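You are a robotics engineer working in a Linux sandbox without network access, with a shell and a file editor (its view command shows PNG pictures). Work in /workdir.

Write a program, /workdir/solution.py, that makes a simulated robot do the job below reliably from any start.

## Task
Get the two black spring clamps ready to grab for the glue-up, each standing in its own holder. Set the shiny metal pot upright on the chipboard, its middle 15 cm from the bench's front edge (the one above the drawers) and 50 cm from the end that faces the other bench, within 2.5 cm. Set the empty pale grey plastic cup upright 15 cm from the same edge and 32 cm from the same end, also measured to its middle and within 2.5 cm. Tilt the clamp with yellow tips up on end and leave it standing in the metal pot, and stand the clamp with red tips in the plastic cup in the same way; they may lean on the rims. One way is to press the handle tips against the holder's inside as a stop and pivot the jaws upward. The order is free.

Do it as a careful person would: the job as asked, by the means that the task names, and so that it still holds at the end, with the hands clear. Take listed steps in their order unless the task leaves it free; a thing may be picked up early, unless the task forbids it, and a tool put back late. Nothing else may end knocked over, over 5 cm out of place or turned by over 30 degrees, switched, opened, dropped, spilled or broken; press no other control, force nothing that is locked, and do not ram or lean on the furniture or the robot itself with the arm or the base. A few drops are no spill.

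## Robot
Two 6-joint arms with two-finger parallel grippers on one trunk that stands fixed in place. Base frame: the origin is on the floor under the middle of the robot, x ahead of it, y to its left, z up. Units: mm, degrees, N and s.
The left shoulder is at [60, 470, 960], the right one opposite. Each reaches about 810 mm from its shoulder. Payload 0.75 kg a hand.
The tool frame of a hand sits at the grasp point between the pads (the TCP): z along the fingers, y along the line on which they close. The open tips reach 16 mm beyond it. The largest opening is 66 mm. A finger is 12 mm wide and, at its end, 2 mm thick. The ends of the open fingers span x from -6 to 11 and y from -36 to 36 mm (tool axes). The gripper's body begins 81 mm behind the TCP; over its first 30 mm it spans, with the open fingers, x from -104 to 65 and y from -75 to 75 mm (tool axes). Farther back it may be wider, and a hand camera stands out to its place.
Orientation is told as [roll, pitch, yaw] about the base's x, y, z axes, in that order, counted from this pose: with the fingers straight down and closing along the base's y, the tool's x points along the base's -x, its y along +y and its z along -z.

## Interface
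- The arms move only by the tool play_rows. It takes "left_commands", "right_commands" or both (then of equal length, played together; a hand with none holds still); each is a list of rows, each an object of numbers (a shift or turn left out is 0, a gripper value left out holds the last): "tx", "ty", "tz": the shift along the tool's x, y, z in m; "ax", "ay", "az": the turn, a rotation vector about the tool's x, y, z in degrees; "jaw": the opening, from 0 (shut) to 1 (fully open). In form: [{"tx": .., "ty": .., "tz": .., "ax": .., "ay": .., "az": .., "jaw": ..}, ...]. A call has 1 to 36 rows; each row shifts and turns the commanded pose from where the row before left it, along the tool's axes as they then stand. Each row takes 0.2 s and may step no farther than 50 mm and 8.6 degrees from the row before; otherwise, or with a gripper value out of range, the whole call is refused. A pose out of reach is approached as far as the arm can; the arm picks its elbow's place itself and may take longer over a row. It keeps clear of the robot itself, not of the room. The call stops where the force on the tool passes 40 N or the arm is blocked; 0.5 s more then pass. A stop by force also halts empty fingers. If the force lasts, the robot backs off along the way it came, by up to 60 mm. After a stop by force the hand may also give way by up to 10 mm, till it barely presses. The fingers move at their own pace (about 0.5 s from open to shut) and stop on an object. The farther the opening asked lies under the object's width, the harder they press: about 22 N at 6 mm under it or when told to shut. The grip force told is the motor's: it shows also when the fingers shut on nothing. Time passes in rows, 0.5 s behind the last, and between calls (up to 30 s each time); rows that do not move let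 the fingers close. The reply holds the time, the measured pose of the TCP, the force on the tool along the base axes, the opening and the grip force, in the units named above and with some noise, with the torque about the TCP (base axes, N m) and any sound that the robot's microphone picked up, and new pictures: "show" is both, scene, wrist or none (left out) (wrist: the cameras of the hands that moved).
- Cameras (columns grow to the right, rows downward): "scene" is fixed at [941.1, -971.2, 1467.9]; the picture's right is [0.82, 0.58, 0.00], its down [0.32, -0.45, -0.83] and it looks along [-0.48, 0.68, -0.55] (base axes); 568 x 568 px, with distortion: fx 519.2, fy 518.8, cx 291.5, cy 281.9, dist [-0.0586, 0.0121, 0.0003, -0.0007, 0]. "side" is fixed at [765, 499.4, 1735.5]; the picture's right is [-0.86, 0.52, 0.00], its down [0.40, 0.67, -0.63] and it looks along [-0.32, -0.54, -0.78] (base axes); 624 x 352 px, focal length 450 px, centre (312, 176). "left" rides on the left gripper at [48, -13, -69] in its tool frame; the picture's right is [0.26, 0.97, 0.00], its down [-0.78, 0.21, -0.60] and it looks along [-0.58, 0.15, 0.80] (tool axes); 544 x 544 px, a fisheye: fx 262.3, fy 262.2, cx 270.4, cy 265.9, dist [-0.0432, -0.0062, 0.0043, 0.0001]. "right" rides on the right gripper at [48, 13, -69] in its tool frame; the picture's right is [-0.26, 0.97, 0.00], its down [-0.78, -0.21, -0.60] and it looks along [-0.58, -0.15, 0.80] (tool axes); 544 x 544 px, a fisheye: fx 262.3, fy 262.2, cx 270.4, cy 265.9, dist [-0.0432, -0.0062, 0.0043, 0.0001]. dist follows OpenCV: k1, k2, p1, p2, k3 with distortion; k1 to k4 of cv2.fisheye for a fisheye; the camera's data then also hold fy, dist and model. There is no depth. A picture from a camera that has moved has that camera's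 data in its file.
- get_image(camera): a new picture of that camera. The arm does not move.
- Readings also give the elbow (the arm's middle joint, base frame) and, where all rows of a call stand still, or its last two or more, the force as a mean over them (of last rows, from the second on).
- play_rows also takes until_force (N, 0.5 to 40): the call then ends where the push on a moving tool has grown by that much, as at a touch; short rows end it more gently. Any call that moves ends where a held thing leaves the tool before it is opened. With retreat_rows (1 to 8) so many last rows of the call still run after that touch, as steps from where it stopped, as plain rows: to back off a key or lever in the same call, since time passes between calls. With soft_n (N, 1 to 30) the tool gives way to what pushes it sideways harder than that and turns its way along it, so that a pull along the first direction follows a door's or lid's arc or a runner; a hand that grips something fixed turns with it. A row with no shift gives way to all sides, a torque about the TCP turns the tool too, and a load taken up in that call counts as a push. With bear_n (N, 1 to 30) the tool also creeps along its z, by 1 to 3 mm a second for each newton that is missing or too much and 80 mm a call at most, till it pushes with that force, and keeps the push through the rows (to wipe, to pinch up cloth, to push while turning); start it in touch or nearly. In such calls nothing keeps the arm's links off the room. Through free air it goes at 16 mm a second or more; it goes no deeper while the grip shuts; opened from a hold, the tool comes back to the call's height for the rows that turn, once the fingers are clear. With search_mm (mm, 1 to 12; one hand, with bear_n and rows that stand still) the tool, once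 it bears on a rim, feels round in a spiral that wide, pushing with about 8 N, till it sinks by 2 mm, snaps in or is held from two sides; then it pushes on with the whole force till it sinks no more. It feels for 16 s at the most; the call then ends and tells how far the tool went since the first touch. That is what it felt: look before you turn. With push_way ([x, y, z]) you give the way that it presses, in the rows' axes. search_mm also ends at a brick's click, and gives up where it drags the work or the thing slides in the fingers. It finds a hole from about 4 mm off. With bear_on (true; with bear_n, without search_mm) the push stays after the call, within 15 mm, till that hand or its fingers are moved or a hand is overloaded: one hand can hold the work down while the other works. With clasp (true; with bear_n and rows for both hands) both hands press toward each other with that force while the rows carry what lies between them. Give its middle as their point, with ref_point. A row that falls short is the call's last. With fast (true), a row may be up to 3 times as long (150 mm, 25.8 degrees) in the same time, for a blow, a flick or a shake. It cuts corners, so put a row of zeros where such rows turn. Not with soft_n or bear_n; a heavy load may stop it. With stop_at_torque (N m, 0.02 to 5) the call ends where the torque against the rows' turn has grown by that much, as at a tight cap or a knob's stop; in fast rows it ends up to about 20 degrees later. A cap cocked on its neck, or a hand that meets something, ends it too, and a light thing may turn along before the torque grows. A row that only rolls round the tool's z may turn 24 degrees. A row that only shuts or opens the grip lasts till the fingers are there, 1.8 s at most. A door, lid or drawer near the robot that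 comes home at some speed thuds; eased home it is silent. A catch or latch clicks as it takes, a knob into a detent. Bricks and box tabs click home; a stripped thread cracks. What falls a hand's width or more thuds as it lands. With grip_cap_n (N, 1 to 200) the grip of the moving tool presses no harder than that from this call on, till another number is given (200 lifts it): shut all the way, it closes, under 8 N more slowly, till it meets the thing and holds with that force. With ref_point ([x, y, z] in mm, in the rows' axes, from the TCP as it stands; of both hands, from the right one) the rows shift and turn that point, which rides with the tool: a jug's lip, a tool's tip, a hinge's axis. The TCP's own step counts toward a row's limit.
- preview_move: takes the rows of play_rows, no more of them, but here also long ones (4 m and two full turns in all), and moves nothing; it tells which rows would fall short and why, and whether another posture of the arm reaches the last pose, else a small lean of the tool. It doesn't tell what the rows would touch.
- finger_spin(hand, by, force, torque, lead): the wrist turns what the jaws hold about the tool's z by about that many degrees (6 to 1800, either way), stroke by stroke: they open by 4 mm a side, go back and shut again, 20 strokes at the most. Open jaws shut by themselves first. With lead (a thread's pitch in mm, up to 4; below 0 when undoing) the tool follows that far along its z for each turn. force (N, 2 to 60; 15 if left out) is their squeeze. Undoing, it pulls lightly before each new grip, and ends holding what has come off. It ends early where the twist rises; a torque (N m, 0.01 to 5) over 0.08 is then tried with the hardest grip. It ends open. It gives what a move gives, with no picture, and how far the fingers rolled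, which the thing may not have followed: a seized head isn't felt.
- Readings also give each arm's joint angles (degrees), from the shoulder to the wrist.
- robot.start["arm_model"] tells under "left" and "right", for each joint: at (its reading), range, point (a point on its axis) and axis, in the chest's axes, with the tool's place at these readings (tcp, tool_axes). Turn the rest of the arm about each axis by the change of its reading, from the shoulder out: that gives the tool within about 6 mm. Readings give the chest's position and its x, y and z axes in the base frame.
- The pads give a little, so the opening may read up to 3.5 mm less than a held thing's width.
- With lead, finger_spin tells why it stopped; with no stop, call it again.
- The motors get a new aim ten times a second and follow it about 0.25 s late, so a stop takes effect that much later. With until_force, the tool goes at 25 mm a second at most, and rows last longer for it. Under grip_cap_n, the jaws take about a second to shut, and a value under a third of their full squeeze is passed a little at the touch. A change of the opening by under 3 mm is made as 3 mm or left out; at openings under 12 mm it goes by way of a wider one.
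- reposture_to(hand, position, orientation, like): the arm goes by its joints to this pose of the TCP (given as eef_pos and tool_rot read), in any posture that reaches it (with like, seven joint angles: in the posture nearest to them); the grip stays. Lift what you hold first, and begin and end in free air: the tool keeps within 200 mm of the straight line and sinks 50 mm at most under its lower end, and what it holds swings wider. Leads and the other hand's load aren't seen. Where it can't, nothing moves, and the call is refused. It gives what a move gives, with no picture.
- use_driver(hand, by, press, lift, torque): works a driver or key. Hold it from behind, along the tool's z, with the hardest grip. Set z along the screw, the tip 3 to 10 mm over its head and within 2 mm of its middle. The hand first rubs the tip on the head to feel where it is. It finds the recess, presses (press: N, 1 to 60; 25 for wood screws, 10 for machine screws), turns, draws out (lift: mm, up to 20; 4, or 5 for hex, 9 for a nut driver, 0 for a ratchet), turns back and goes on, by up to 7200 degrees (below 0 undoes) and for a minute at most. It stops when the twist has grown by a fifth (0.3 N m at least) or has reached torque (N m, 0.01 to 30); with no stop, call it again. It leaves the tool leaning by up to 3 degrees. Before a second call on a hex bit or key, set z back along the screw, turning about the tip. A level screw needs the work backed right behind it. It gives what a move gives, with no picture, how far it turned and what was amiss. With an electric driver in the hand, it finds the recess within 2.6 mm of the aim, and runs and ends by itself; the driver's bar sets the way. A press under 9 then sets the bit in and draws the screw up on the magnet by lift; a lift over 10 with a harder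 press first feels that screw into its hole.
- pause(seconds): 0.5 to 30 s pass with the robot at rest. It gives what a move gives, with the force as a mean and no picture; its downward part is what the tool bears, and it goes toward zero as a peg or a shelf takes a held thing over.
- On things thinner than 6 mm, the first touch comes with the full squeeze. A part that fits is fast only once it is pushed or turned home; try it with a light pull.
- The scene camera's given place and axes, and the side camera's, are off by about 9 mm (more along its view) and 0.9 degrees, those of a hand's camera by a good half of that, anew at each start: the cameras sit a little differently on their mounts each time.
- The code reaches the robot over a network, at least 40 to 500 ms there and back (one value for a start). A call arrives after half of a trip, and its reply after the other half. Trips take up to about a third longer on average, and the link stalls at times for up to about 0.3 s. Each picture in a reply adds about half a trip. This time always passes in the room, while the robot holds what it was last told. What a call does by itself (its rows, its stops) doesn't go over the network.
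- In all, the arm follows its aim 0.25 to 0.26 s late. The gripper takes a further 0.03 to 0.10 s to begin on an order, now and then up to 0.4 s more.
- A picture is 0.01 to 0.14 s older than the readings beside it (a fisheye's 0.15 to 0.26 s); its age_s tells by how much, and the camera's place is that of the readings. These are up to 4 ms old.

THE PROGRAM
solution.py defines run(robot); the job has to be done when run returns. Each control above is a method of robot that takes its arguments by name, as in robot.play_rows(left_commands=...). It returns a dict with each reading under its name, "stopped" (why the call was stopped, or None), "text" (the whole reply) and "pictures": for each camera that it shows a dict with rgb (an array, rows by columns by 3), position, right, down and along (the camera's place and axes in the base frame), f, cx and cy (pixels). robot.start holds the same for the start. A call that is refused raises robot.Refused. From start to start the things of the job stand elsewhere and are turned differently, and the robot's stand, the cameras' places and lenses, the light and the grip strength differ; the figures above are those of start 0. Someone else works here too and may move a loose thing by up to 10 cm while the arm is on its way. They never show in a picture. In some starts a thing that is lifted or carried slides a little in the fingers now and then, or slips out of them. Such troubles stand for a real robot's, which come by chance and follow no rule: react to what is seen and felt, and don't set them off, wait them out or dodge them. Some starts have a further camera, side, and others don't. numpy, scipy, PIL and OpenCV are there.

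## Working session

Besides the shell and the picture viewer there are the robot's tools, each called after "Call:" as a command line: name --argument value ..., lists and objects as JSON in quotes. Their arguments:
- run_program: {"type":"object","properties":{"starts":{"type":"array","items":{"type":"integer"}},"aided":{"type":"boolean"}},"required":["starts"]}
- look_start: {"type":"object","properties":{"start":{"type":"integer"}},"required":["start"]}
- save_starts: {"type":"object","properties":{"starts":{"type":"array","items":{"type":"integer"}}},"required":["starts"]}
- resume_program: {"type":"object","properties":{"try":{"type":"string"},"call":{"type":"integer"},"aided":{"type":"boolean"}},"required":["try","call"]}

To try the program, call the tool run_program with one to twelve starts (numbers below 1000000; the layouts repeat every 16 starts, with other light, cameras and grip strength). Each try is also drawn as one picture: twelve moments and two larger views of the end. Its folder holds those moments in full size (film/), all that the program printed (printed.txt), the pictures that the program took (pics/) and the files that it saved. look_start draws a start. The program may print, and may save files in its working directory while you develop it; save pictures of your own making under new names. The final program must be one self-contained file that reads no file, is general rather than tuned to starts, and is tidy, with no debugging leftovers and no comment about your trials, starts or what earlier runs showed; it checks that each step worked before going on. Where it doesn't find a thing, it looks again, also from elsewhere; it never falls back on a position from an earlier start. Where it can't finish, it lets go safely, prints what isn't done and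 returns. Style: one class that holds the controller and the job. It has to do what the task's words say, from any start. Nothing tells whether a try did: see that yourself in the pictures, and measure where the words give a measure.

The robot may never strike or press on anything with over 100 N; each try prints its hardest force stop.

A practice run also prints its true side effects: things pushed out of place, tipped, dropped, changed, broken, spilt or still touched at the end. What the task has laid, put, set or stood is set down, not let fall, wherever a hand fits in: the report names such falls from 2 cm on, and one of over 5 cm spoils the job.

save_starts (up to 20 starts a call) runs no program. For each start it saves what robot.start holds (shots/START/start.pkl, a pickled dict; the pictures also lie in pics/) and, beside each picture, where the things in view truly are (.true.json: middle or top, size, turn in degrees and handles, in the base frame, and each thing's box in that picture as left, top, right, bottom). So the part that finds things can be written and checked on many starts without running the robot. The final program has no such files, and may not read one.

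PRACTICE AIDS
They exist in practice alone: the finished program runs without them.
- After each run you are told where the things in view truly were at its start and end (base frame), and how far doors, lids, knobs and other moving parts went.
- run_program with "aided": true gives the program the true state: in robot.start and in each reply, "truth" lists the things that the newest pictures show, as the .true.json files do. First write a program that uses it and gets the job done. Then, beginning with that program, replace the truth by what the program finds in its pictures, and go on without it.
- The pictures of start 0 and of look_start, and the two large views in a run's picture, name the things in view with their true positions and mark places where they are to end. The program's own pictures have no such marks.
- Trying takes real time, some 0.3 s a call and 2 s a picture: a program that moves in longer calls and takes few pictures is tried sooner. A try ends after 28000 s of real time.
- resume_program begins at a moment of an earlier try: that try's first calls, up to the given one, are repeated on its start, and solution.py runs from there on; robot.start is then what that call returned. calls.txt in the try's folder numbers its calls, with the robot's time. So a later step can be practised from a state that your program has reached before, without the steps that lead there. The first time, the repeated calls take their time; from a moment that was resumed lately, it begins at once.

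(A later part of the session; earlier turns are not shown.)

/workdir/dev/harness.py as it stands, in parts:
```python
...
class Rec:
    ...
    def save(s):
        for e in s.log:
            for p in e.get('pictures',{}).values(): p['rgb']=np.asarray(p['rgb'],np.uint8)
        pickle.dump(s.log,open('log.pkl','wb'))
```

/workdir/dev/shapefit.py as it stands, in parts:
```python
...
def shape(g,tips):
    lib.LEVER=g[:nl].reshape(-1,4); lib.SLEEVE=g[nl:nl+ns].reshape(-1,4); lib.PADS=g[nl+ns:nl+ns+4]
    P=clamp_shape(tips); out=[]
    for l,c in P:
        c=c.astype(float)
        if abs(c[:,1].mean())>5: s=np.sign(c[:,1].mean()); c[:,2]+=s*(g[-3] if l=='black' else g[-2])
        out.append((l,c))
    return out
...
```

Call:
run_program --starts '[108,109,110,111,112,113,114,115]'

```text
start 108: the program ran to its end; ended at 303 s after 119 calls; force stops 0; side effects: none; picture: runs/027_start108/film.png
truly, at the start (base frame, mm): oil pot middle [465.0, -144.0, 890.0], turned -173.0 degrees; chipboard outfeed top [385.0, -155.0, 860.0], turned 90.0 degrees; mixing cup middle [481.0, 56.0, 890.0], turned 47.0 degrees; spring clamp middle [296.0, -284.0, 873.0], turned 134.0 degrees; spring clamp middle [344.0, 338.0, 872.0], turned -17.0 degrees; short lattice strip middle [572.0, 63.0, 862.0], turned 88.0 degrees; short lattice strip middle [626.0, -260.0, 867.0], turned 90.0 degrees; short lattice strip middle [613.0, 73.0, 862.0], turned 94.0 degrees; short lattice strip middle [661.0, -260.0, 867.0], turned 90.0 degrees; sanding block middle [630.0, 245.0, 875.0], turned -174.0 degrees
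truly, at the end (base frame, mm): oil pot middle [386.0, -93.0, 890.0], turned -172.0 degrees; chipboard outfeed top [385.0, -155.0, 860.0], turned 90.0 degrees; mixing cup middle [386.0, 81.0, 890.0], turned 51.0 degrees; spring clamp middle [372.0, -125.0, 935.0], turned -82.0 degrees; spring clamp middle [406.0, 74.0, 940.0], turned 25.0 degrees; pencil middle [616.0, -496.0, 864.0], turned 152.0 degrees; glue dish middle [660.0, 335.0, 879.0], turned 90.0 degrees; short lattice strip middle [626.0, -260.0, 867.0], turned 90.0 degrees; sanding block middle [630.0, 245.0, 875.0], turned -174.0 degrees; short lattice strip middle [661.0, -260.0, 867.0], turned 90.0 degrees
Step: survey
Step: look_for cup
Step: place_holder pot
Step: place_holder cup
Setback: the plastic cup is not where it was.
Step: place_holder cup
Step: stand_clamp yellow
Step: look_for yellow
Step: stand_clamp red
Step: look_for pot
Both clamps stand in their holders.

start 109: the program ran to its end; ended at 276 s after 137 calls; force stops 0; side effects: none; picture: runs/027_start109/film.png
truly, at the start (base frame, mm): oil pot middle [428.0, -169.0, 890.0], turned 40.0 degrees; chipboard outfeed top [385.0, -105.0, 860.0], turned 90.0 degrees; mixing cup middle [490.0, 263.0, 890.0], turned 82.0 degrees; spring clamp middle [348.0, -285.0, 873.0], turned 166.0 degrees; spring clamp middle [301.0, 264.0, 872.0], turned 179.0 degrees; short lattice strip middle [572.0, 113.0, 862.0], turned 88.0 degrees; short lattice strip middle [613.0, 123.0, 862.0], turned 94.0 degrees; short lattice strip middle [626.0, -210.0, 867.0], turned 90.0 degrees
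truly, at the end (base frame, mm): oil pot middle [387.0, -47.0, 890.0], turned 42.0 degrees; chipboard outfeed top [385.0, -105.0, 860.0], turned 90.0 degrees; mixing cup middle [391.0, 129.0, 890.0], turned 53.0 degrees; spring clamp middle [366.0, -48.0, 940.0], turned -157.0 degrees; spring clamp middle [411.0, 132.0, 941.0], turned 42.0 degrees; pencil middle [616.0, -446.0, 864.0], turned 152.0 degrees; glue dish middle [660.0, 385.0, 879.0], turned 90.0 degrees; sanding block middle [630.0, 295.0, 875.0], turned -174.0 degrees; glue brush middle [665.0, 250.0, 865.0], turned 178.0 degrees; short lattice strip middle [626.0, -210.0, 867.0], turned 90.0 degrees
Step: survey
Step: place_holder pot
Step: place_holder cup
Step: stand_clamp yellow
Step: stand_clamp red
Setback: the clamp with red tips is not where it was.
Step: stand_clamp red
Setback: the left arm stopped short (stopped in row 16 (left hand): the held thing left the tool; the commanded pose is now the measured one).
Setback: the clamp with red tips is not in the hand.
Step: look_for red
Step: stand_clamp red
Step: look_for pot
Both clamps stand in their holders.

start 110: the program ran to its end; ended at 277 s after 143 calls; force stops 0; side effects: none; picture: runs/027_start110/film.png
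truly, at the start (base frame, mm): oil pot middle [385.0, -146.0, 890.0], turned -114.0 degrees; chipboard outfeed top [335.0, -105.0, 860.0], turned 90.0 degrees; mixing cup middle [443.0, 377.0, 890.0], turned -119.0 degrees; spring clamp middle [311.0, -307.0, 873.0], turned -150.0 degrees; spring clamp middle [229.0, 221.0, 872.0], turned -80.0 degrees; short lattice strip middle [522.0, 113.0, 862.0], turned 88.0 degrees; short lattice strip middle [563.0, 123.0, 862.0], turned 94.0 degrees; sanding block middle [580.0, 295.0, 875.0], turned -174.0 degrees; short lattice strip middle [576.0, -210.0, 867.0], turned 90.0 degrees; glue brush middle [615.0, 250.0, 865.0], turned 178.0 degrees; short lattice strip middle [604.0, 114.0, 862.0], turned 94.0 degrees; pencil middle [621.0, 215.0, 864.0], turned 174.0 degrees; short lattice strip middle [611.0, -210.0, 867.0], turned 90.0 degrees; short lattice strip middle [645.0, 120.0, 862.0], turned 91.0 degrees
truly, at the end (base frame, mm): oil pot middle [346.0, -47.0, 890.0], turned -116.0 degrees; chipboard outfeed top [335.0, -105.0, 860.0], turned 90.0 degrees; mixing cup middle [343.0, 128.0, 890.0], turned -151.0 degrees; spring clamp middle [321.0, -55.0, 939.0], turned -119.0 degrees; spring clamp middle [363.0, 120.0, 940.0], turned 15.0 degrees; pencil middle [566.0, -446.0, 864.0], turned 152.0 degrees; glue dish middle [610.0, 385.0, 879.0], turned 90.0 degrees; sanding block middle [580.0, 295.0, 875.0], turned -174.0 degrees; glue brush middle [615.0, 250.0, 865.0], turned 178.0 degrees; short lattice strip middle [576.0, -210.0, 867.0], turned 90.0 degrees; pencil middle [621.0, 215.0, 864.0], turned 174.0 degrees; short lattice strip middle [611.0, -210.0, 867.0], turned 90.0 degrees; scorched stile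 middle [705.0, -315.0, 866.0], turned 92.0 degrees
truly, parts that move: top bench drawer slides from 0 (shut) to 380 (open) mm: 0 at the start, 0 to 0 on the way, 0 at the end
Step: survey
Step: place_holder pot
Step: place_holder cup
Step: stand_clamp yellow
Step: stand_clamp red
Step: stand_clamp red
Step: look_for pot
Both clamps stand in their holders.

start 111: the program ran to its end; ended at 303 s after 173 calls; force stops 0; side effects: none; picture: runs/027_start111/film.png
truly, at the start (base frame, mm): oil pot middle [454.0, -276.0, 890.0], turned -24.0 degrees; chipboard outfeed top [385.0, -155.0, 860.0], turned 90.0 degrees; mixing cup middle [472.0, 332.0, 890.0], turned 165.0 degrees; spring clamp middle [304.0, -366.0, 873.0], turned -135.0 degrees; spring clamp middle [310.0, 209.0, 872.0], turned -19.0 degrees; short lattice strip middle [572.0, 63.0, 862.0], turned 88.0 degrees; short lattice strip middle [613.0, 73.0, 862.0], turned 94.0 degrees; pencil middle [616.0, -496.0, 864.0], turned 152.0 degrees
truly, at the end (base frame, mm): oil pot middle [387.0, -102.0, 890.0], turned 2.0 degrees; chipboard outfeed top [385.0, -155.0, 860.0], turned 90.0 degrees; mixing cup middle [388.0, 80.0, 890.0], turned 137.0 degrees; spring clamp middle [384.0, -82.0, 941.0], turned 65.0 degrees; spring clamp middle [405.0, 68.0, 941.0], turned 0.0 degrees; pencil middle [616.0, -496.0, 864.0], turned 152.0 degrees; glue dish middle [660.0, 335.0, 879.0], turned 90.0 degrees; short lattice strip middle [626.0, -260.0, 867.0], turned 90.0 degrees; sanding block middle [630.0, 245.0, 875.0], turned -174.0 degrees; short lattice strip middle [661.0, -260.0, 867.0], turned 90.0 degrees
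Step: survey
Step: place_holder pot
Step: place_holder cup
Step: stand_clamp yellow
Step: stand_clamp red
Step: stand_clamp red
Step: look_for pot
Both clamps stand in their holders.

start 112: the program ran to its end; ended at 318 s after 147 calls; force stops 0; side effects: none; picture: runs/027_start112/film.png
truly, at the start (base frame, mm): oil pot middle [508.0, -195.0, 890.0], turned -154.0 degrees; chipboard outfeed top [435.0, -205.0, 860.0], turned 90.0 degrees; mixing cup middle [512.0, 89.0, 890.0], turned 66.0 degrees; spring clamp middle [328.0, -227.0, 873.0], turned 98.0 degrees; spring clamp middle [400.0, 272.0, 872.0], turned -87.0 degrees; short lattice strip middle [622.0, 13.0, 862.0], turned 88.0 degrees
truly, at the end (base frame, mm): oil pot middle [440.0, -144.0, 890.0], turned -145.0 degrees; chipboard outfeed top [435.0, -205.0, 860.0], turned 90.0 degrees; mixing cup middle [443.0, 28.0, 890.0], turned 62.0 degrees; spring clamp middle [419.0, -151.0, 940.0], turned -138.0 degrees; spring clamp middle [463.0, 23.0, 940.0], turned -5.0 degrees; pencil middle [666.0, -546.0, 864.0], turned 152.0 degrees; short lattice strip middle [676.0, -310.0, 867.0], turned 90.0 degrees
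Step: survey
Step: place_holder pot
Setback: the metal pot is not where it was.
Step: place_holder pot
Step: place_holder cup
Step: stand_clamp yellow
Step: stand_clamp yellow
Step: stand_clamp red
Step: look_for pot
Both clamps stand in their holders.

start 113: the program ran to its end; ended at 295 s after 139 calls; force stops 0; side effects: none; picture: runs/027_start113/film.png
truly, at the start (base frame, mm): oil pot middle [466.0, -272.0, 890.0], turned -27.0 degrees; chipboard outfeed top [385.0, -155.0, 860.0], turned 90.0 degrees; mixing cup middle [487.0, 316.0, 890.0], turned 23.0 degrees; spring clamp middle [295.0, -270.0, 873.0], turned -170.0 degrees; spring clamp middle [303.0, 278.0, 872.0], turned -164.0 degrees; short lattice strip middle [572.0, 63.0, 862.0], turned 89.0 degrees; pencil middle [616.0, -495.0, 864.0], turned 152.0 degrees; short lattice strip middle [613.0, 73.0, 862.0], turned 94.0 degrees
truly, at the end (base frame, mm): oil pot middle [388.0, -99.0, 890.0], turned 4.0 degrees; chipboard outfeed top [385.0, -155.0, 860.0], turned 90.0 degrees; mixing cup middle [388.0, 83.0, 890.0], turned -6.0 degrees; spring clamp middle [367.0, -95.0, 940.0], turned -159.0 degrees; spring clamp middle [409.0, 86.0, 941.0], turned 48.0 degrees; pencil middle [616.0, -495.0, 864.0], turned 152.0 degrees; glue dish middle [660.0, 335.0, 879.0], turned 90.0 degrees; short lattice strip middle [626.0, -260.0, 867.0], turned 90.0 degrees; sanding block middle [630.0, 245.0, 875.0], turned -174.0 degrees; short lattice strip middle [661.0, -260.0, 867.0], turned 90.0 degrees; short lattice strip middle [696.0, -260.0, 867.0], turned 90.0 degrees
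truly, parts that move: top bench drawer slides from 0 (shut) to 380 (open) mm: 0 at the start, 0 to 0 on the way, 0 at the end
Step: survey
Step: place_holder pot
Step: place_holder cup
Step: stand_clamp yellow
Step: stand_clamp red
Step: look_for pot
Both clamps stand in their holders.

start 114: the program ran to its end; ended at 277 s after 147 calls; force stops 0; side effects: none; picture: runs/027_start114/film.png
truly, at the start (base frame, mm): oil pot middle [464.0, -299.0, 890.0], turned -104.0 degrees; chipboard outfeed top [385.0, -155.0, 860.0], turned 90.0 degrees; mixing cup middle [449.0, 248.0, 890.0], turned -115.0 degrees; spring clamp middle [317.0, -256.0, 873.0], turned 71.0 degrees; spring clamp middle [292.0, 291.0, 872.0], turned 50.0 degrees; short lattice strip middle [572.0, 63.0, 862.0], turned 88.0 degrees; short lattice strip middle [613.0, 73.0, 862.0], turned 94.0 degrees
truly, at the end (base frame, mm): oil pot middle [385.0, -100.0, 890.0], turned -71.0 degrees; chipboard outfeed top [385.0, -155.0, 860.0], turned 90.0 degrees; mixing cup middle [390.0, 78.0, 890.0], turned -138.0 degrees; spring clamp middle [370.0, -117.0, 940.0], turned -84.0 degrees; spring clamp middle [388.0, 100.0, 940.0], turned 105.0 degrees; pencil middle [616.0, -496.0, 864.0], turned 152.0 degrees; glue dish middle [660.0, 335.0, 879.0], turned 90.0 degrees; sanding block middle [630.0, 245.0, 875.0], turned -174.0 degrees; short lattice strip middle [626.0, -260.0, 867.0], turned 90.0 degrees; short lattice strip middle [661.0, -260.0, 867.0], turned 90.0 degrees
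Step: survey
Step: place_holder pot
Step: place_holder cup
Step: stand_clamp yellow
Step: stand_clamp yellow
Step: stand_clamp red
Step: look_for pot
Both clamps stand in their holders.

start 115: the program ran to its end; ended at 329 s after 120 calls; force stops 0; side effects: none; picture: runs/027_start115/film.png
truly, at the start (base frame, mm): oil pot middle [386.0, -322.0, 890.0], turned -172.0 degrees; chipboard outfeed top [335.0, -155.0, 860.0], turned 90.0 degrees; mixing cup middle [423.0, 102.0, 890.0], turned 121.0 degrees; spring clamp middle [246.0, -337.0, 873.0], turned 29.0 degrees; spring clamp middle [240.0, 196.0, 872.0], turned -95.0 degrees; short lattice strip middle [522.0, 63.0, 862.0], turned 88.0 degrees; short lattice strip middle [563.0, 73.0, 862.0], turned 94.0 degrees; short lattice strip middle [576.0, -260.0, 867.0], turned 90.0 degrees; short lattice strip middle [604.0, 64.0, 862.0], turned 94.0 degrees; short lattice strip middle [611.0, -260.0, 867.0], turned 90.0 degrees; sanding block middle [580.0, 245.0, 875.0], turned -174.0 degrees; pencil middle [621.0, 165.0, 864.0], turned 174.0 degrees; glue brush middle [615.0, 200.0, 865.0], turned 178.0 degrees; short lattice strip middle [645.0, 70.0, 862.0], turned 91.0 degrees; short lattice strip middle [645.0, -260.0, 867.0], turned 90.0 degrees; long lattice strip middle [654.0, -38.0, 862.0], turned -178.0 degrees
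truly, at the end (base frame, mm): oil pot middle [338.0, -99.0, 890.0], turned -137.0 degrees; chipboard outfeed top [335.0, -155.0, 860.0], turned 90.0 degrees; mixing cup middle [338.0, 80.0, 890.0], turned 118.0 degrees; spring clamp middle [320.0, -112.0, 940.0], turned -98.0 degrees; spring clamp middle [333.0, 101.0, 940.0], turned 135.0 degrees; pencil middle [566.0, -496.0, 864.0], turned 152.0 degrees; glue dish middle [610.0, 335.0, 879.0], turned 90.0 degrees; sanding block middle [580.0, 245.0, 875.0], turned -174.0 degrees; short lattice strip middle [576.0, -260.0, 867.0], turned 90.0 degrees; short lattice strip middle [611.0, -260.0, 867.0], turned 90.0 degrees; glue brush middle [615.0, 200.0, 865.0], turned 178.0 degrees; short lattice strip middle [645.0, -260.0, 867.0], turned 90.0 degrees; scorched stile middle [705.0, -365.0, 866.0], turned 92.0 degrees; long lattice strip middle [680.0, -277.0, 867.0], turned 180.0 degrees; short lattice strip middle [680.0, -260.0, 867.0], turned 90.0 degrees
truly, parts that move: top bench drawer slides from 0 (shut) to 380 (open) mm: 0 at the start, 0 to 0 on the way, 0 at the end
Step: survey
Step: place_holder pot
Setback: the metal pot is not where it was.
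Step: look_for pot
Step: look_for pot
Step: place_holder pot
Step: place_holder cup
Step: stand_clamp yellow
Step: stand_clamp red
Step: look_for pot
Both clamps stand in their holders.
```

```bash
cd /workdir && export OMP_NUM_THREADS=1 && ls runs/027_start108/film | tail -4 && python3 - <<'EOF'
import glob,cv2,numpy as np
from PIL import Image
ims=[]
for d in sorted(glob.glob('runs/02[67]_start1*')):
    im=np.array(Image.open(d+'/film.png').convert('RGB'))[650:860,250:480]
    im=cv2.resize(im,(380,347),interpolation=cv2.INTER_CUBIC); ims.append(im)
    f=sorted(glob.glob(d+'/film/*'))
    last=[x for x in f if 'end' not in x][-1]
    im=np.array(Image.open(last).convert('RGB')); h,w=im.shape[:2]
    im=cv2.resize(im[int(.2*h):int(.62*h),int(.36*w):int(.82*w)],(380,347),interpolation=cv2.INTER_CUBIC).copy()
    cv2.putText(im,d[-3:],(4,24),0,.8,(255,255,255),2); ims[-1]=im
Image.fromarray(np.vstack([np.hstack(ims[i:i+4]) for i in range(0,16,4)])).save('/tmp/final_sheet.png'); print(last)
EOF
md5sum solution.py dev/final_v1.py; grep -n -i "start [0-9]\|trial\|earlier\|DEV\|debug\|open(" solution.py
```

```text
08_190s.png
09_228s.png
10_269s.png
11_303s.png
runs/027_start115/film/11_329s.png
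2b308c5658abc079aee920081490bf48  solution.py
2b308c5658abc079aee920081490bf48  dev/final_v1.py
```

View /tmp/final_sheet.png

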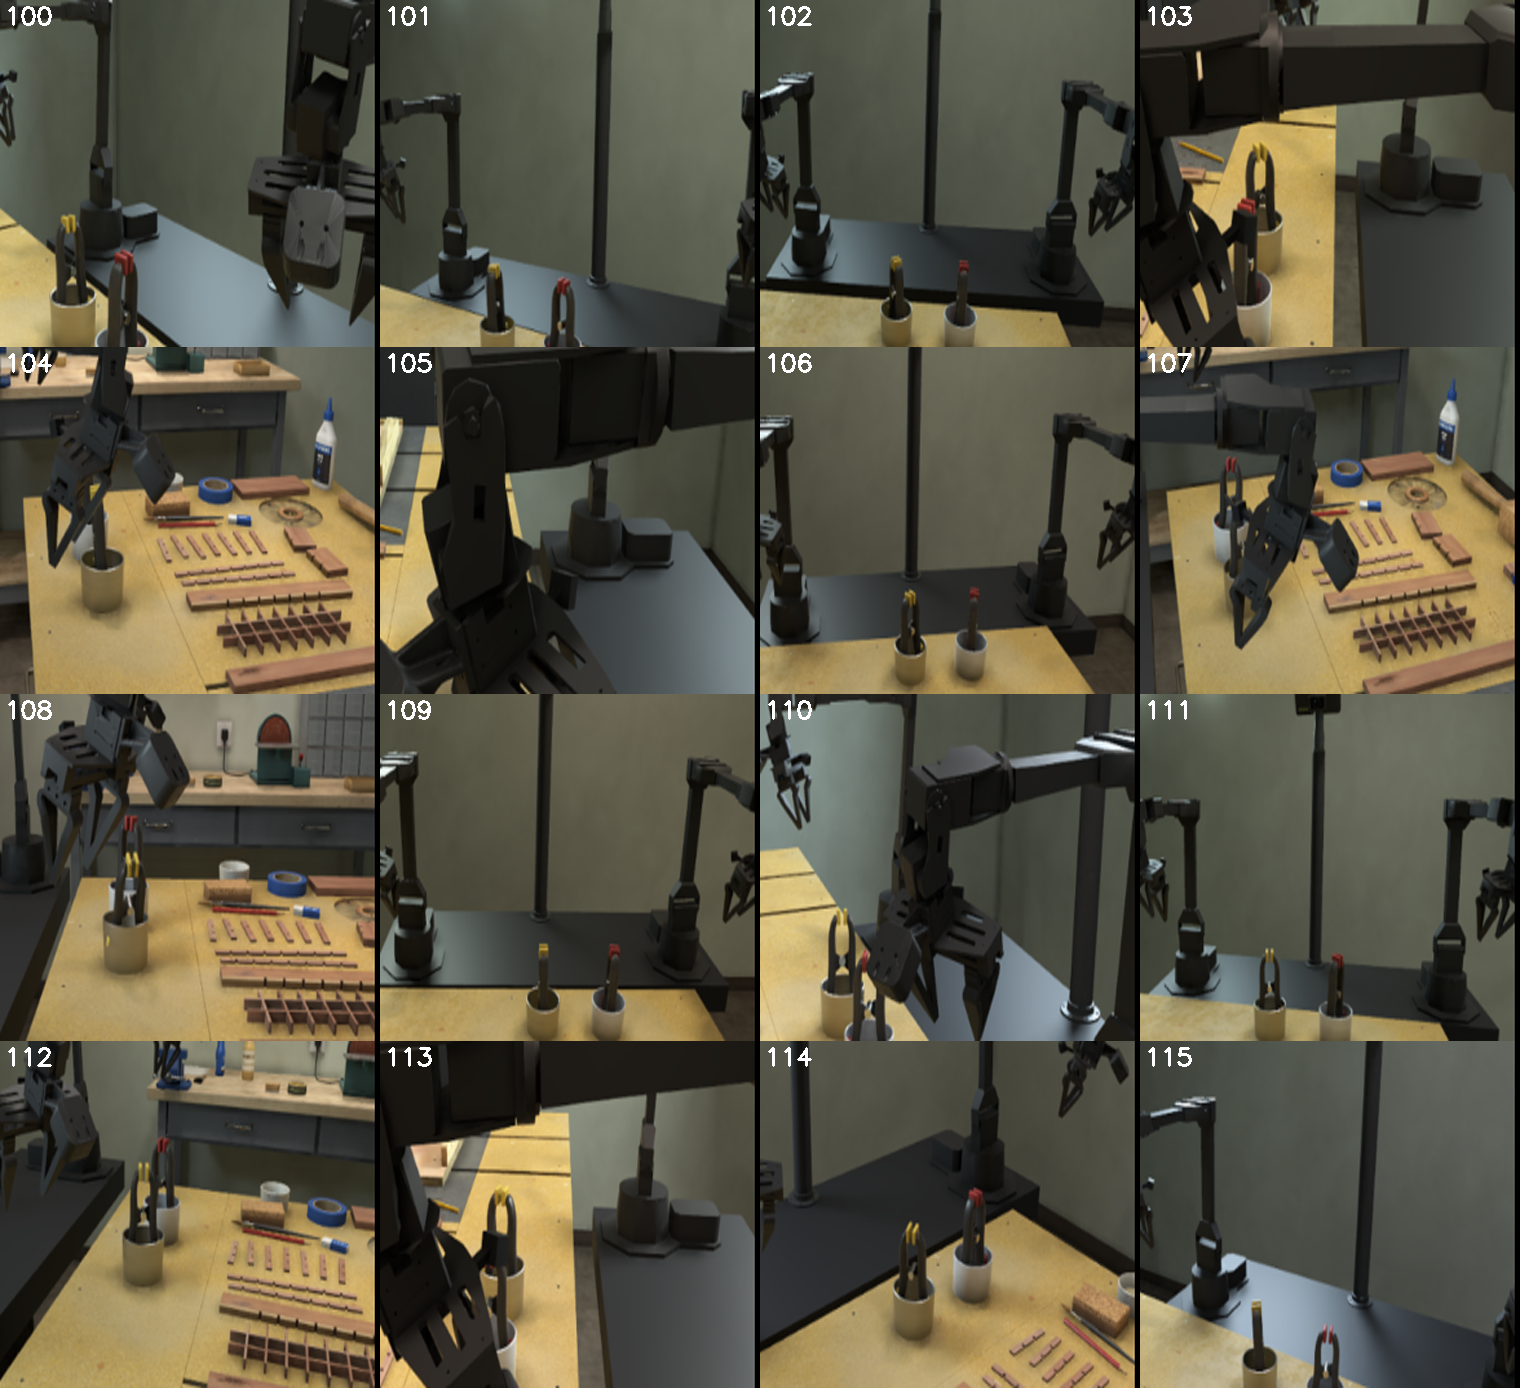

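```bash
cd /workdir && md5sum solution.py dev/final_v1.py && ls runs | tail -20 && ls runs/026_start105 runs/026_start105/film && ls runs/026_start105/pics | tail -8
```

```text
2b308c5658abc079aee920081490bf48  solution.py
2b308c5658abc079aee920081490bf48  dev/final_v1.py
025_start73
025_start74
025_start75
025_start76
026_start100
026_start101
026_start102
026_start103
026_start104
026_start105
026_start106
026_start107
027_start108
027_start109
027_start110
027_start111
027_start112
027_start113
027_start114
027_start115
runs/026_start105:
calls.txt
film
film.png
pics
printed.txt
solution.py

runs/026_start105/film:
00_0s.png
01_17s.png
02_30s.png
03_61s.png
04_85s.png
05_102s.png
06_124s.png
07_149s.png
08_175s.png
09_209s.png
10_248s.png
11_289s.png
144_left.json
144_left.png
150_left.json
150_left.png
161_left.json
161_left.png
165_right.json
165_right.png
```

View /workdir/runs/026_start105/film.png

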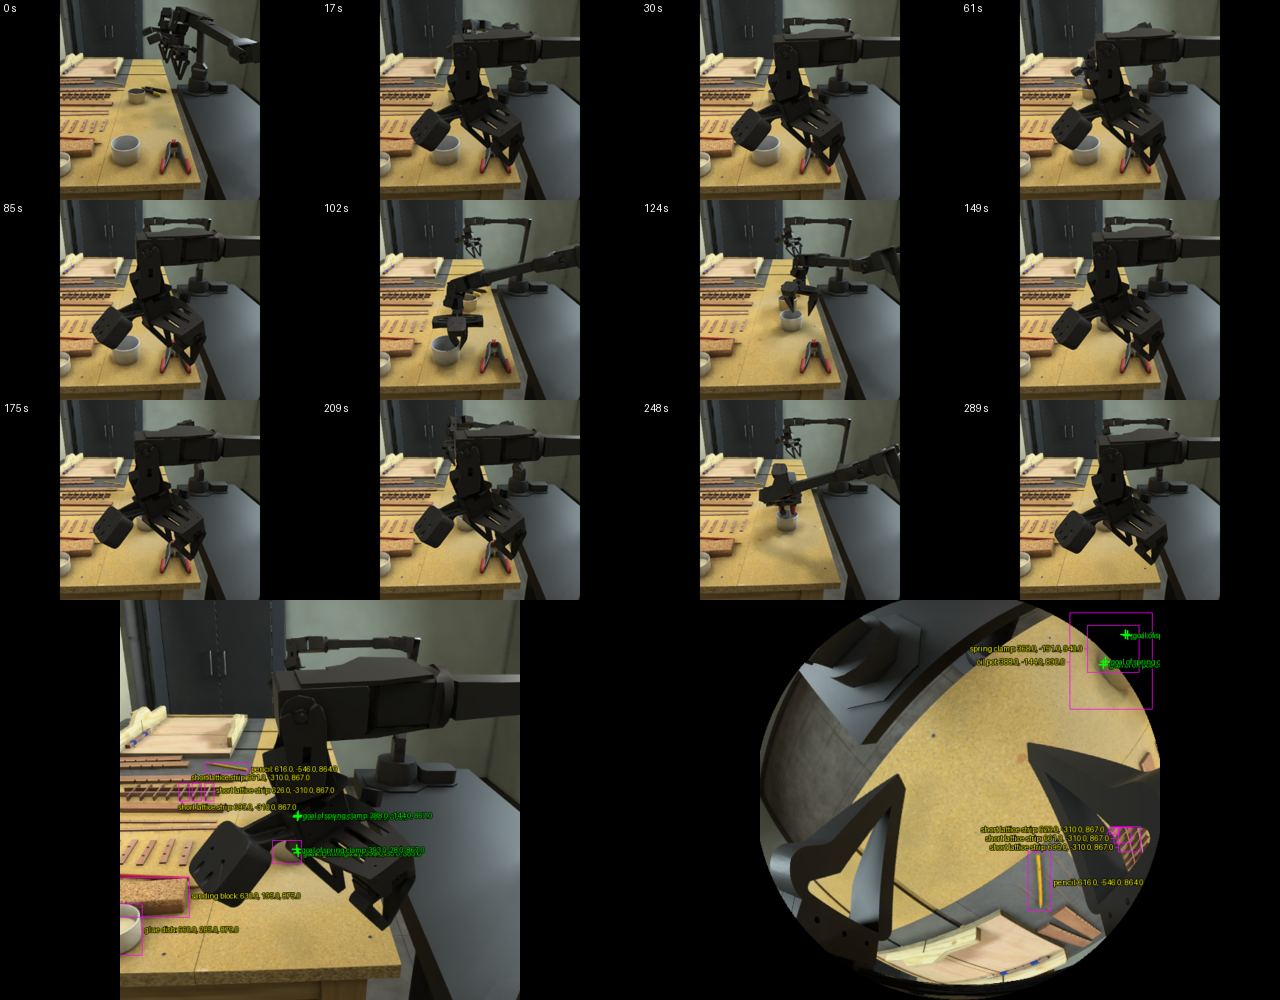

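```bash
cd /workdir && python3 - <<'E'
import glob, os
from PIL import Image, ImageDraw
runs=['026_start104','026_start105','026_start107','027_start113']
S=400
sheet=Image.new('RGB',(S*4,S*4))
for r,run in enumerate(runs):
    fs=sorted(f for f in glob.glob(f'runs/{run}/pics/*.png') if 'left' in f or 'right' in f)[-4:]
    for c,f in enumerate(fs):
        im=Image.open(f).convert('RGB').resize((S,S))
        ImageDraw.Draw(im).text((4,4),run[4:]+' '+os.path.basename(f),fill=(0,255,0))
        sheet.paste(im,(c*S,r*S))
sheet.save('/tmp/hidden_sheet.png')
E
for r in 026_start104 026_start105 026_start107 027_start113 027_start109; do echo == $r; tail -8 runs/$r/printed.txt; cmp runs/$r/solution.py solution.py; done
```

```text
== 026_start104
Step: survey
Step: place_holder pot
Step: place_holder cup
Step: stand_clamp yellow
Step: stand_clamp red
Step: look_for pot
Both clamps stand in their holders.
== 026_start105
Setback: the metal pot is not where it was.
Step: place_holder pot
Step: place_holder cup
Step: place_holder cup
Step: stand_clamp yellow
Step: stand_clamp red
Step: look_for pot
Both clamps stand in their holders.
== 026_start107
Step: survey
Step: place_holder pot
Step: place_holder cup
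Step: stand_clamp yellow
Step: stand_clamp red
Step: look_for pot
Both clamps stand in their holders.
== 027_start113
Step: survey
Step: place_holder pot
Step: place_holder cup
Step: stand_clamp yellow
Step: stand_clamp red
Step: look_for pot
Both clamps stand in their holders.
== 027_start109
Setback: the clamp with red tips is not where it was.
Step: stand_clamp red
Setback: the left arm stopped short (stopped in row 16 (left hand): the held thing left the tool; the commanded pose is now the measured one).
Setback: the clamp with red tips is not in the hand.
Step: look_for red
Step: stand_clamp red
Step: look_for pot
Both clamps stand in their holders.
```

View /tmp/hidden_sheet.png

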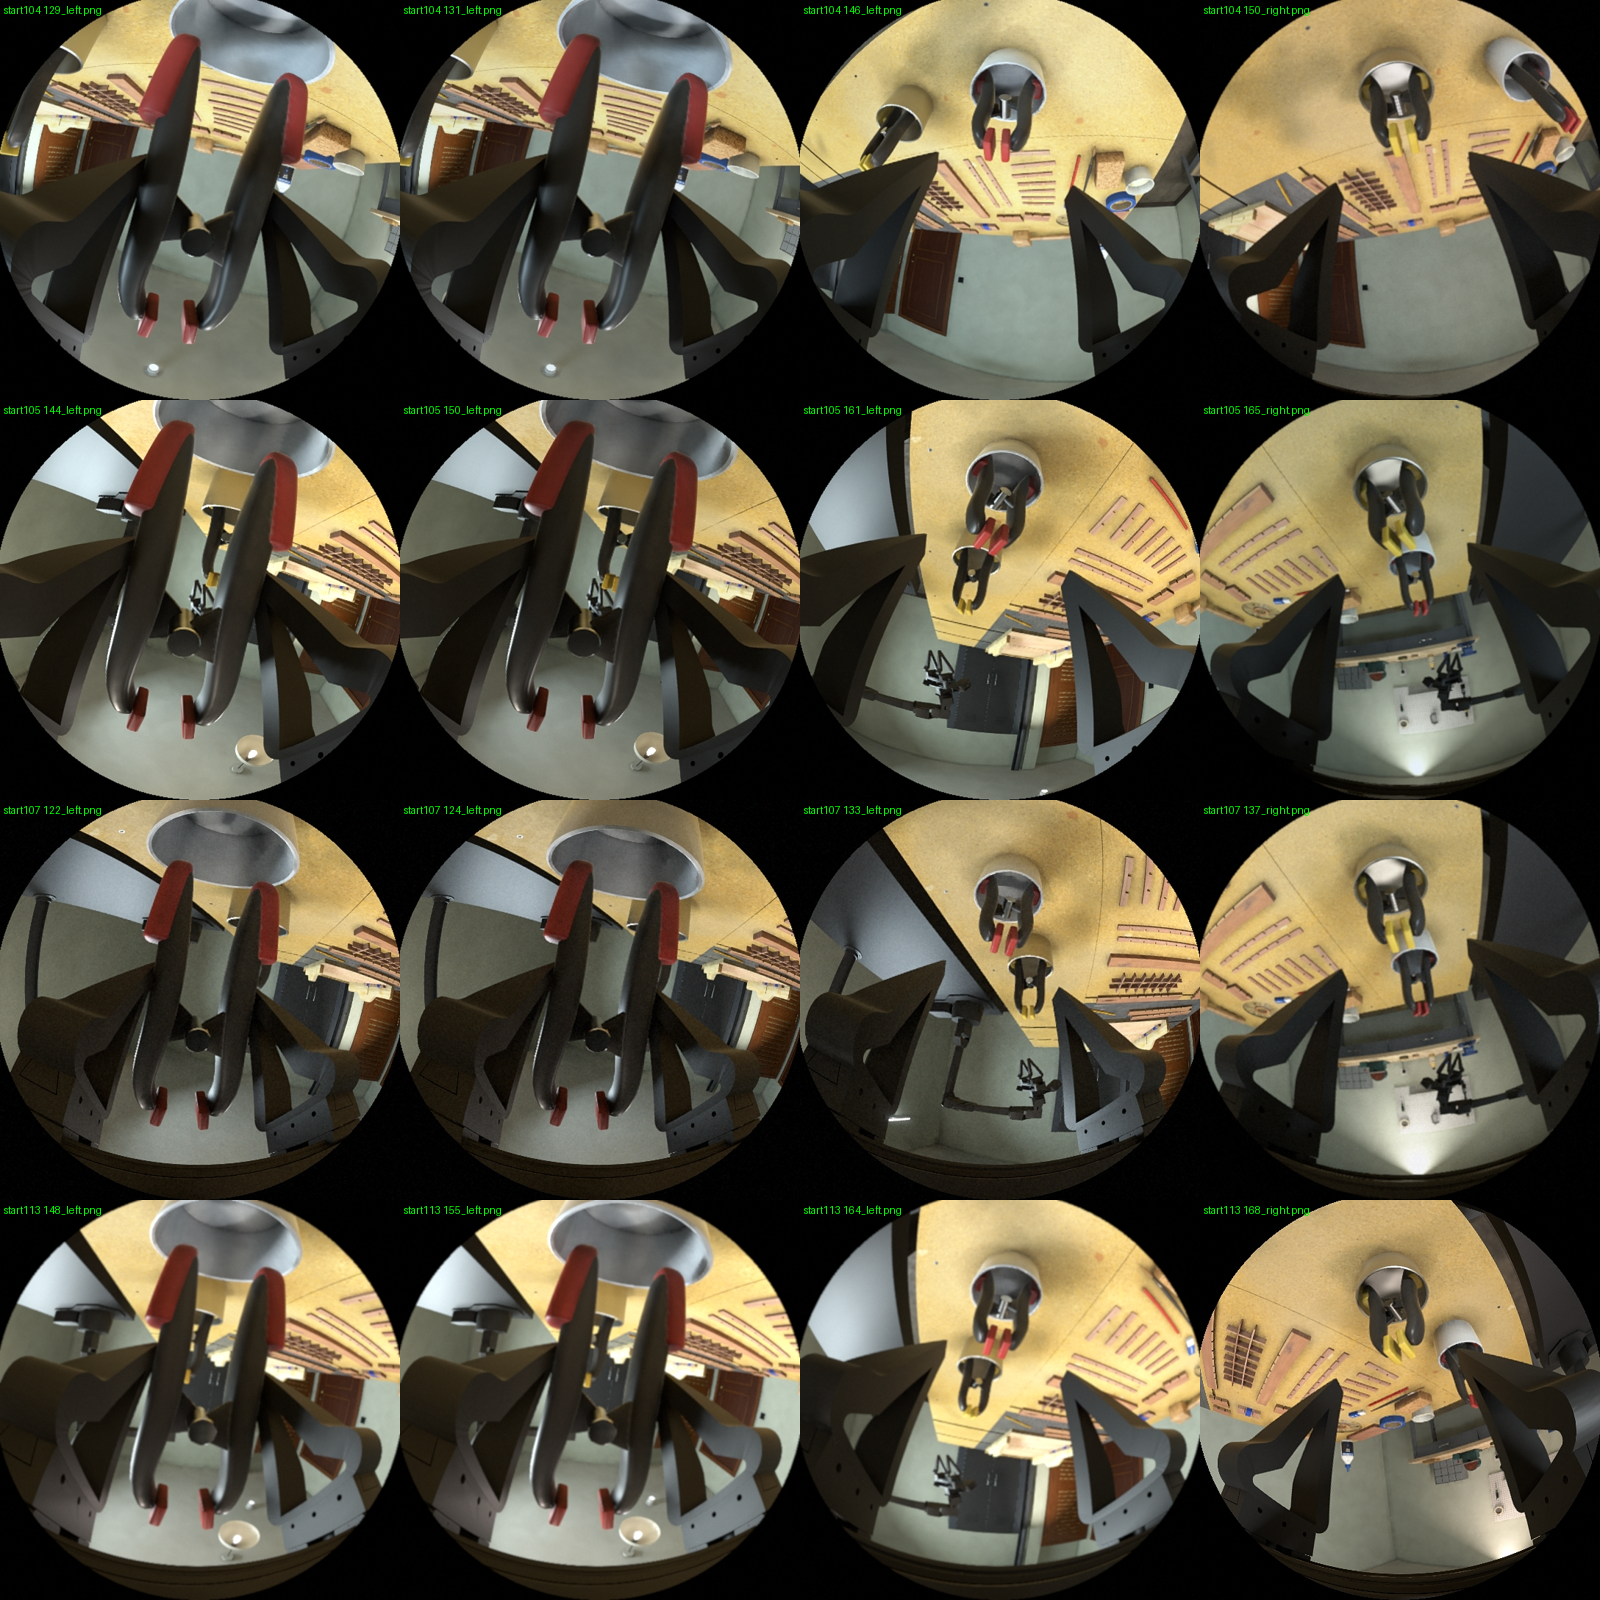

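```bash
cd /workdir && for r in runs/026_start1* runs/027_start1*; do echo "== $r"; cat $r/printed.txt | tr '\n' '|' ; echo; cmp $r/solution.py solution.py; done; grep -n "def place_holder" -A60 solution.py
```

```text
== runs/026_start100
Step: survey|Step: place_holder pot|Step: place_holder cup|Setback: the plastic cup is not where it was.|Step: place_holder cup|Step: stand_clamp yellow|Step: stand_clamp red|Step: look_for pot|Both clamps stand in their holders.|
== runs/026_start101
Step: survey|Step: place_holder pot|Step: place_holder cup|Step: stand_clamp yellow|Step: stand_clamp red|Step: look_for pot|Both clamps stand in their holders.|
== runs/026_start102
Step: survey|Step: place_holder pot|Setback: the metal pot is not where it was.|Step: look_for pot|Step: look_for pot|Step: place_holder pot|Step: place_holder cup|Step: stand_clamp yellow|Step: stand_clamp yellow|Step: stand_clamp red|Setback: the clamp with red tips is not squeezed enough.|Step: look_for red|Step: stand_clamp red|Step: look_for pot|Both clamps stand in their holders.|
== runs/026_start103
Step: survey|Step: place_holder cup|Step: shift_clamp yellow|Step: place_holder pot|Step: stand_clamp yellow|Step: stand_clamp red|Step: look_for pot|Both clamps stand in their holders.|
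== runs/026_start104
Step: survey|Step: place_holder pot|Step: place_holder cup|Step: stand_clamp yellow|Step: stand_clamp red|Step: look_for pot|Both clamps stand in their holders.|
== runs/026_start105
Step: survey|Step: place_holder pot|Setback: the metal pot is not where it was.|Step: place_holder pot|Step: place_holder cup|Step: place_holder cup|Step: stand_clamp yellow|Step: stand_clamp red|Step: look_for pot|Both clamps stand in their holders.|
== runs/026_start106
Step: survey|Step: place_holder pot|Step: place_holder cup|Step: stand_clamp yellow|Step: stand_clamp yellow|Step: stand_clamp red|Step: look_for pot|Both clamps stand in their holders.|
== runs/026_start107
Step: survey|Step: place_holder pot|Step: place_holder cup|Step: stand_clamp yellow|Step: stand_clamp red|Step: look_for pot|Both clamps stand in their holders.|
== runs/027_start108
Step: survey|Step: look_for cup|Step: place_holder pot|Step: place_holder cup|Setback: the plastic cup is not where it was.|Step: place_holder cup|Step: stand_clamp yellow|Step: look_for yellow|Step: stand_clamp red|Step: look_for pot|Both clamps stand in their holders.|
== runs/027_start109
Step: survey|Step: place_holder pot|Step: place_holder cup|Step: stand_clamp yellow|Step: stand_clamp red|Setback: the clamp with red tips is not where it was.|Step: stand_clamp red|Setback: the left arm stopped short (stopped in row 16 (left hand): the held thing left the tool; the commanded pose is now the measured one).|Setback: the clamp with red tips is not in the hand.|Step: look_for red|Step: stand_clamp red|Step: look_for pot|Both clamps stand in their holders.|
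== runs/027_start110
Step: survey|Step: place_holder pot|Step: place_holder cup|Step: stand_clamp yellow|Step: stand_clamp red|Step: stand_clamp red|Step: look_for pot|Both clamps stand in their holders.|
== runs/027_start111
Step: survey|Step: place_holder pot|Step: place_holder cup|Step: stand_clamp yellow|Step: stand_clamp red|Step: stand_clamp red|Step: look_for pot|Both clamps stand in their holders.|
== runs/027_start112
Step: survey|Step: place_holder pot|Setback: the metal pot is not where it was.|Step: place_holder pot|Step: place_holder cup|Step: stand_clamp yellow|Step: stand_clamp yellow|Step: stand_clamp red|Step: look_for pot|Both clamps stand in their holders.|
== runs/027_start113
Step: survey|Step: place_holder pot|Step: place_holder cup|Step: stand_clamp yellow|Step: stand_clamp red|Step: look_for pot|Both clamps stand in their holders.|
== runs/027_start114
Step: survey|Step: place_holder pot|Step: place_holder cup|Step: stand_clamp yellow|Step: stand_clamp yellow|Step: stand_clamp red|Step: look_for pot|Both clamps stand in their holders.|
== runs/027_start115
Step: survey|Step: place_holder pot|Setback: the metal pot is not where it was.|Step: look_for pot|Step: look_for pot|Step: place_holder pot|Step: place_holder cup|Step: stand_clamp yellow|Step: stand_clamp red|Step: look_for pot|Both clamps stand in their holders.|
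1451:    def place_holder(self, name):
1452-        self.move_holder(name, [pose(self.goal(name), turn(yaw * UP)) for yaw in range(0, 360, 30)])
1453-
1454-    def shift_clamp(self, name):
1455-        """Lay a clamp where it is out of the way and easy to take. A holder that hems it in goes first."""
1456-        gaps = {holder: clearance(hull_of(self.things[name]), np.array(posts_of(self.things[holder])))
1457-                for holder in HOLDERS if holder not in self.unsure}
1458-        for holder in sorted(gaps, key=gaps.get):
1459-            if gaps[holder] < 70 and self.choose(name, plain_grasps(), self.resting_places(name)) is None:
1460-                self.move_holder(holder, self.resting_places(holder))
1461-        self.set_down(*self.take(name, plain_grasps(), self.resting_places(name)))
1462-
1463-    def stand_clamp(self, name):
1464-        """Squeeze a lying clamp, tilt it up on end and stand it in its holder. One that lies awkwardly is shifted."""
1465-        holder = HOLDER_OF[name]
1466-        goals = [standing_frame(self.things[holder], facing) for facing in range(0, 360, 15)]
1467-        if not is_flat(self.things[name].frame) or self.choose(name, squeezing_grasps(), goals) is None:
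1468-            self.shift_clamp(name)
1469-            return
1470-        arm, goal = self.take(name, squeezing_grasps(), goals)
1471-        self.travel(arm, shifted(goal, (HOLDER_HEIGHT + 10) * UP) @ np.linalg.inv(arm.load.frame))
1472-        gap = self.insert(arm, holder, heading(goal[:3, 2]))
1473-        lowest = self.tool(arm)
1474-        self.release(arm)
1475-        if gap > 6:
1476-            self.push_home(arm, lowest, gap)
1477-        self.leave(arm, holder)
1478-
1479-    def insert(self, arm, holder, facing):
1480-        """Lower the squeezed handles into the holder, as far as its rim lets the fingers.
1481-
1482-        Gives the gap that is left between the handles and its floor."""
1483-        def tool_for(lift):
1484-            return standing_frame(self.things[holder], facing, lift) @ np.linalg.inv(arm.load.frame)
1485-
1486-        name = arm.load.name
1487-        for first in (True, False):
1488-            # A view with a load is not placed by the grain, so the holder is fitted more loosely.
1489-            seen = best_fit([self.check_load(arm)], [self.things[holder]], np.multiply(UPRIGHT, [1, 1, 3, 2, 2, 1, 1]))
1490-            if first or seen.marks > 40:
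1491-                self.note(seen, GLIMPSED if first else SEEN)
1492-            if not self.is_placed(holder, FULL_TOLERANCE):
1493-                raise Setback(f'{TITLES[holder]} is not where it was')
1494-            lowest = max(4, BENCH_Z + HOLDER_HEIGHT + 4 - transform(tool_for(0), HEEL)[2])
1495-            if lowest > 16 or self.room_at(arm, name, tool_for(0) @ arm.load.frame, [tool_for(lowest)]) < 0:
1496-                raise Setback(f'{TITLES[name]} has slid in the fingers')
1497-            # If a new grip does no better, the handles' round ends have to wedge their way in.
1498-            tight = arm.load.squeeze < FREE_SQUEEZE
1499-            if tight and self.tries[self.stand_clamp, name] < 3:
1500-                raise Setback(f'{TITLES[name]} is not squeezed enough')
1501-            self.settle(arm, tool_for(HOLDER_HEIGHT + 3))
1502-        self.unsure.add(holder)
1503-        for lift in (HOLDER_HEIGHT - 16, 27, lowest):
1504-            if self.lower(arm, tool_for(lift)) > 8:
1505-                raise Setback('the handles have caught on the rim')
1506-        # Wedging drives the clamp up in the fingers.
1507-        return lowest + (8 if tight else 0)
1508-
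1509-    def push_home(self, arm, lowest, gap):
1510-        """Grip higher up a clamp that is wedged above its holder's floor, and push it down by the gap.
1511-
```

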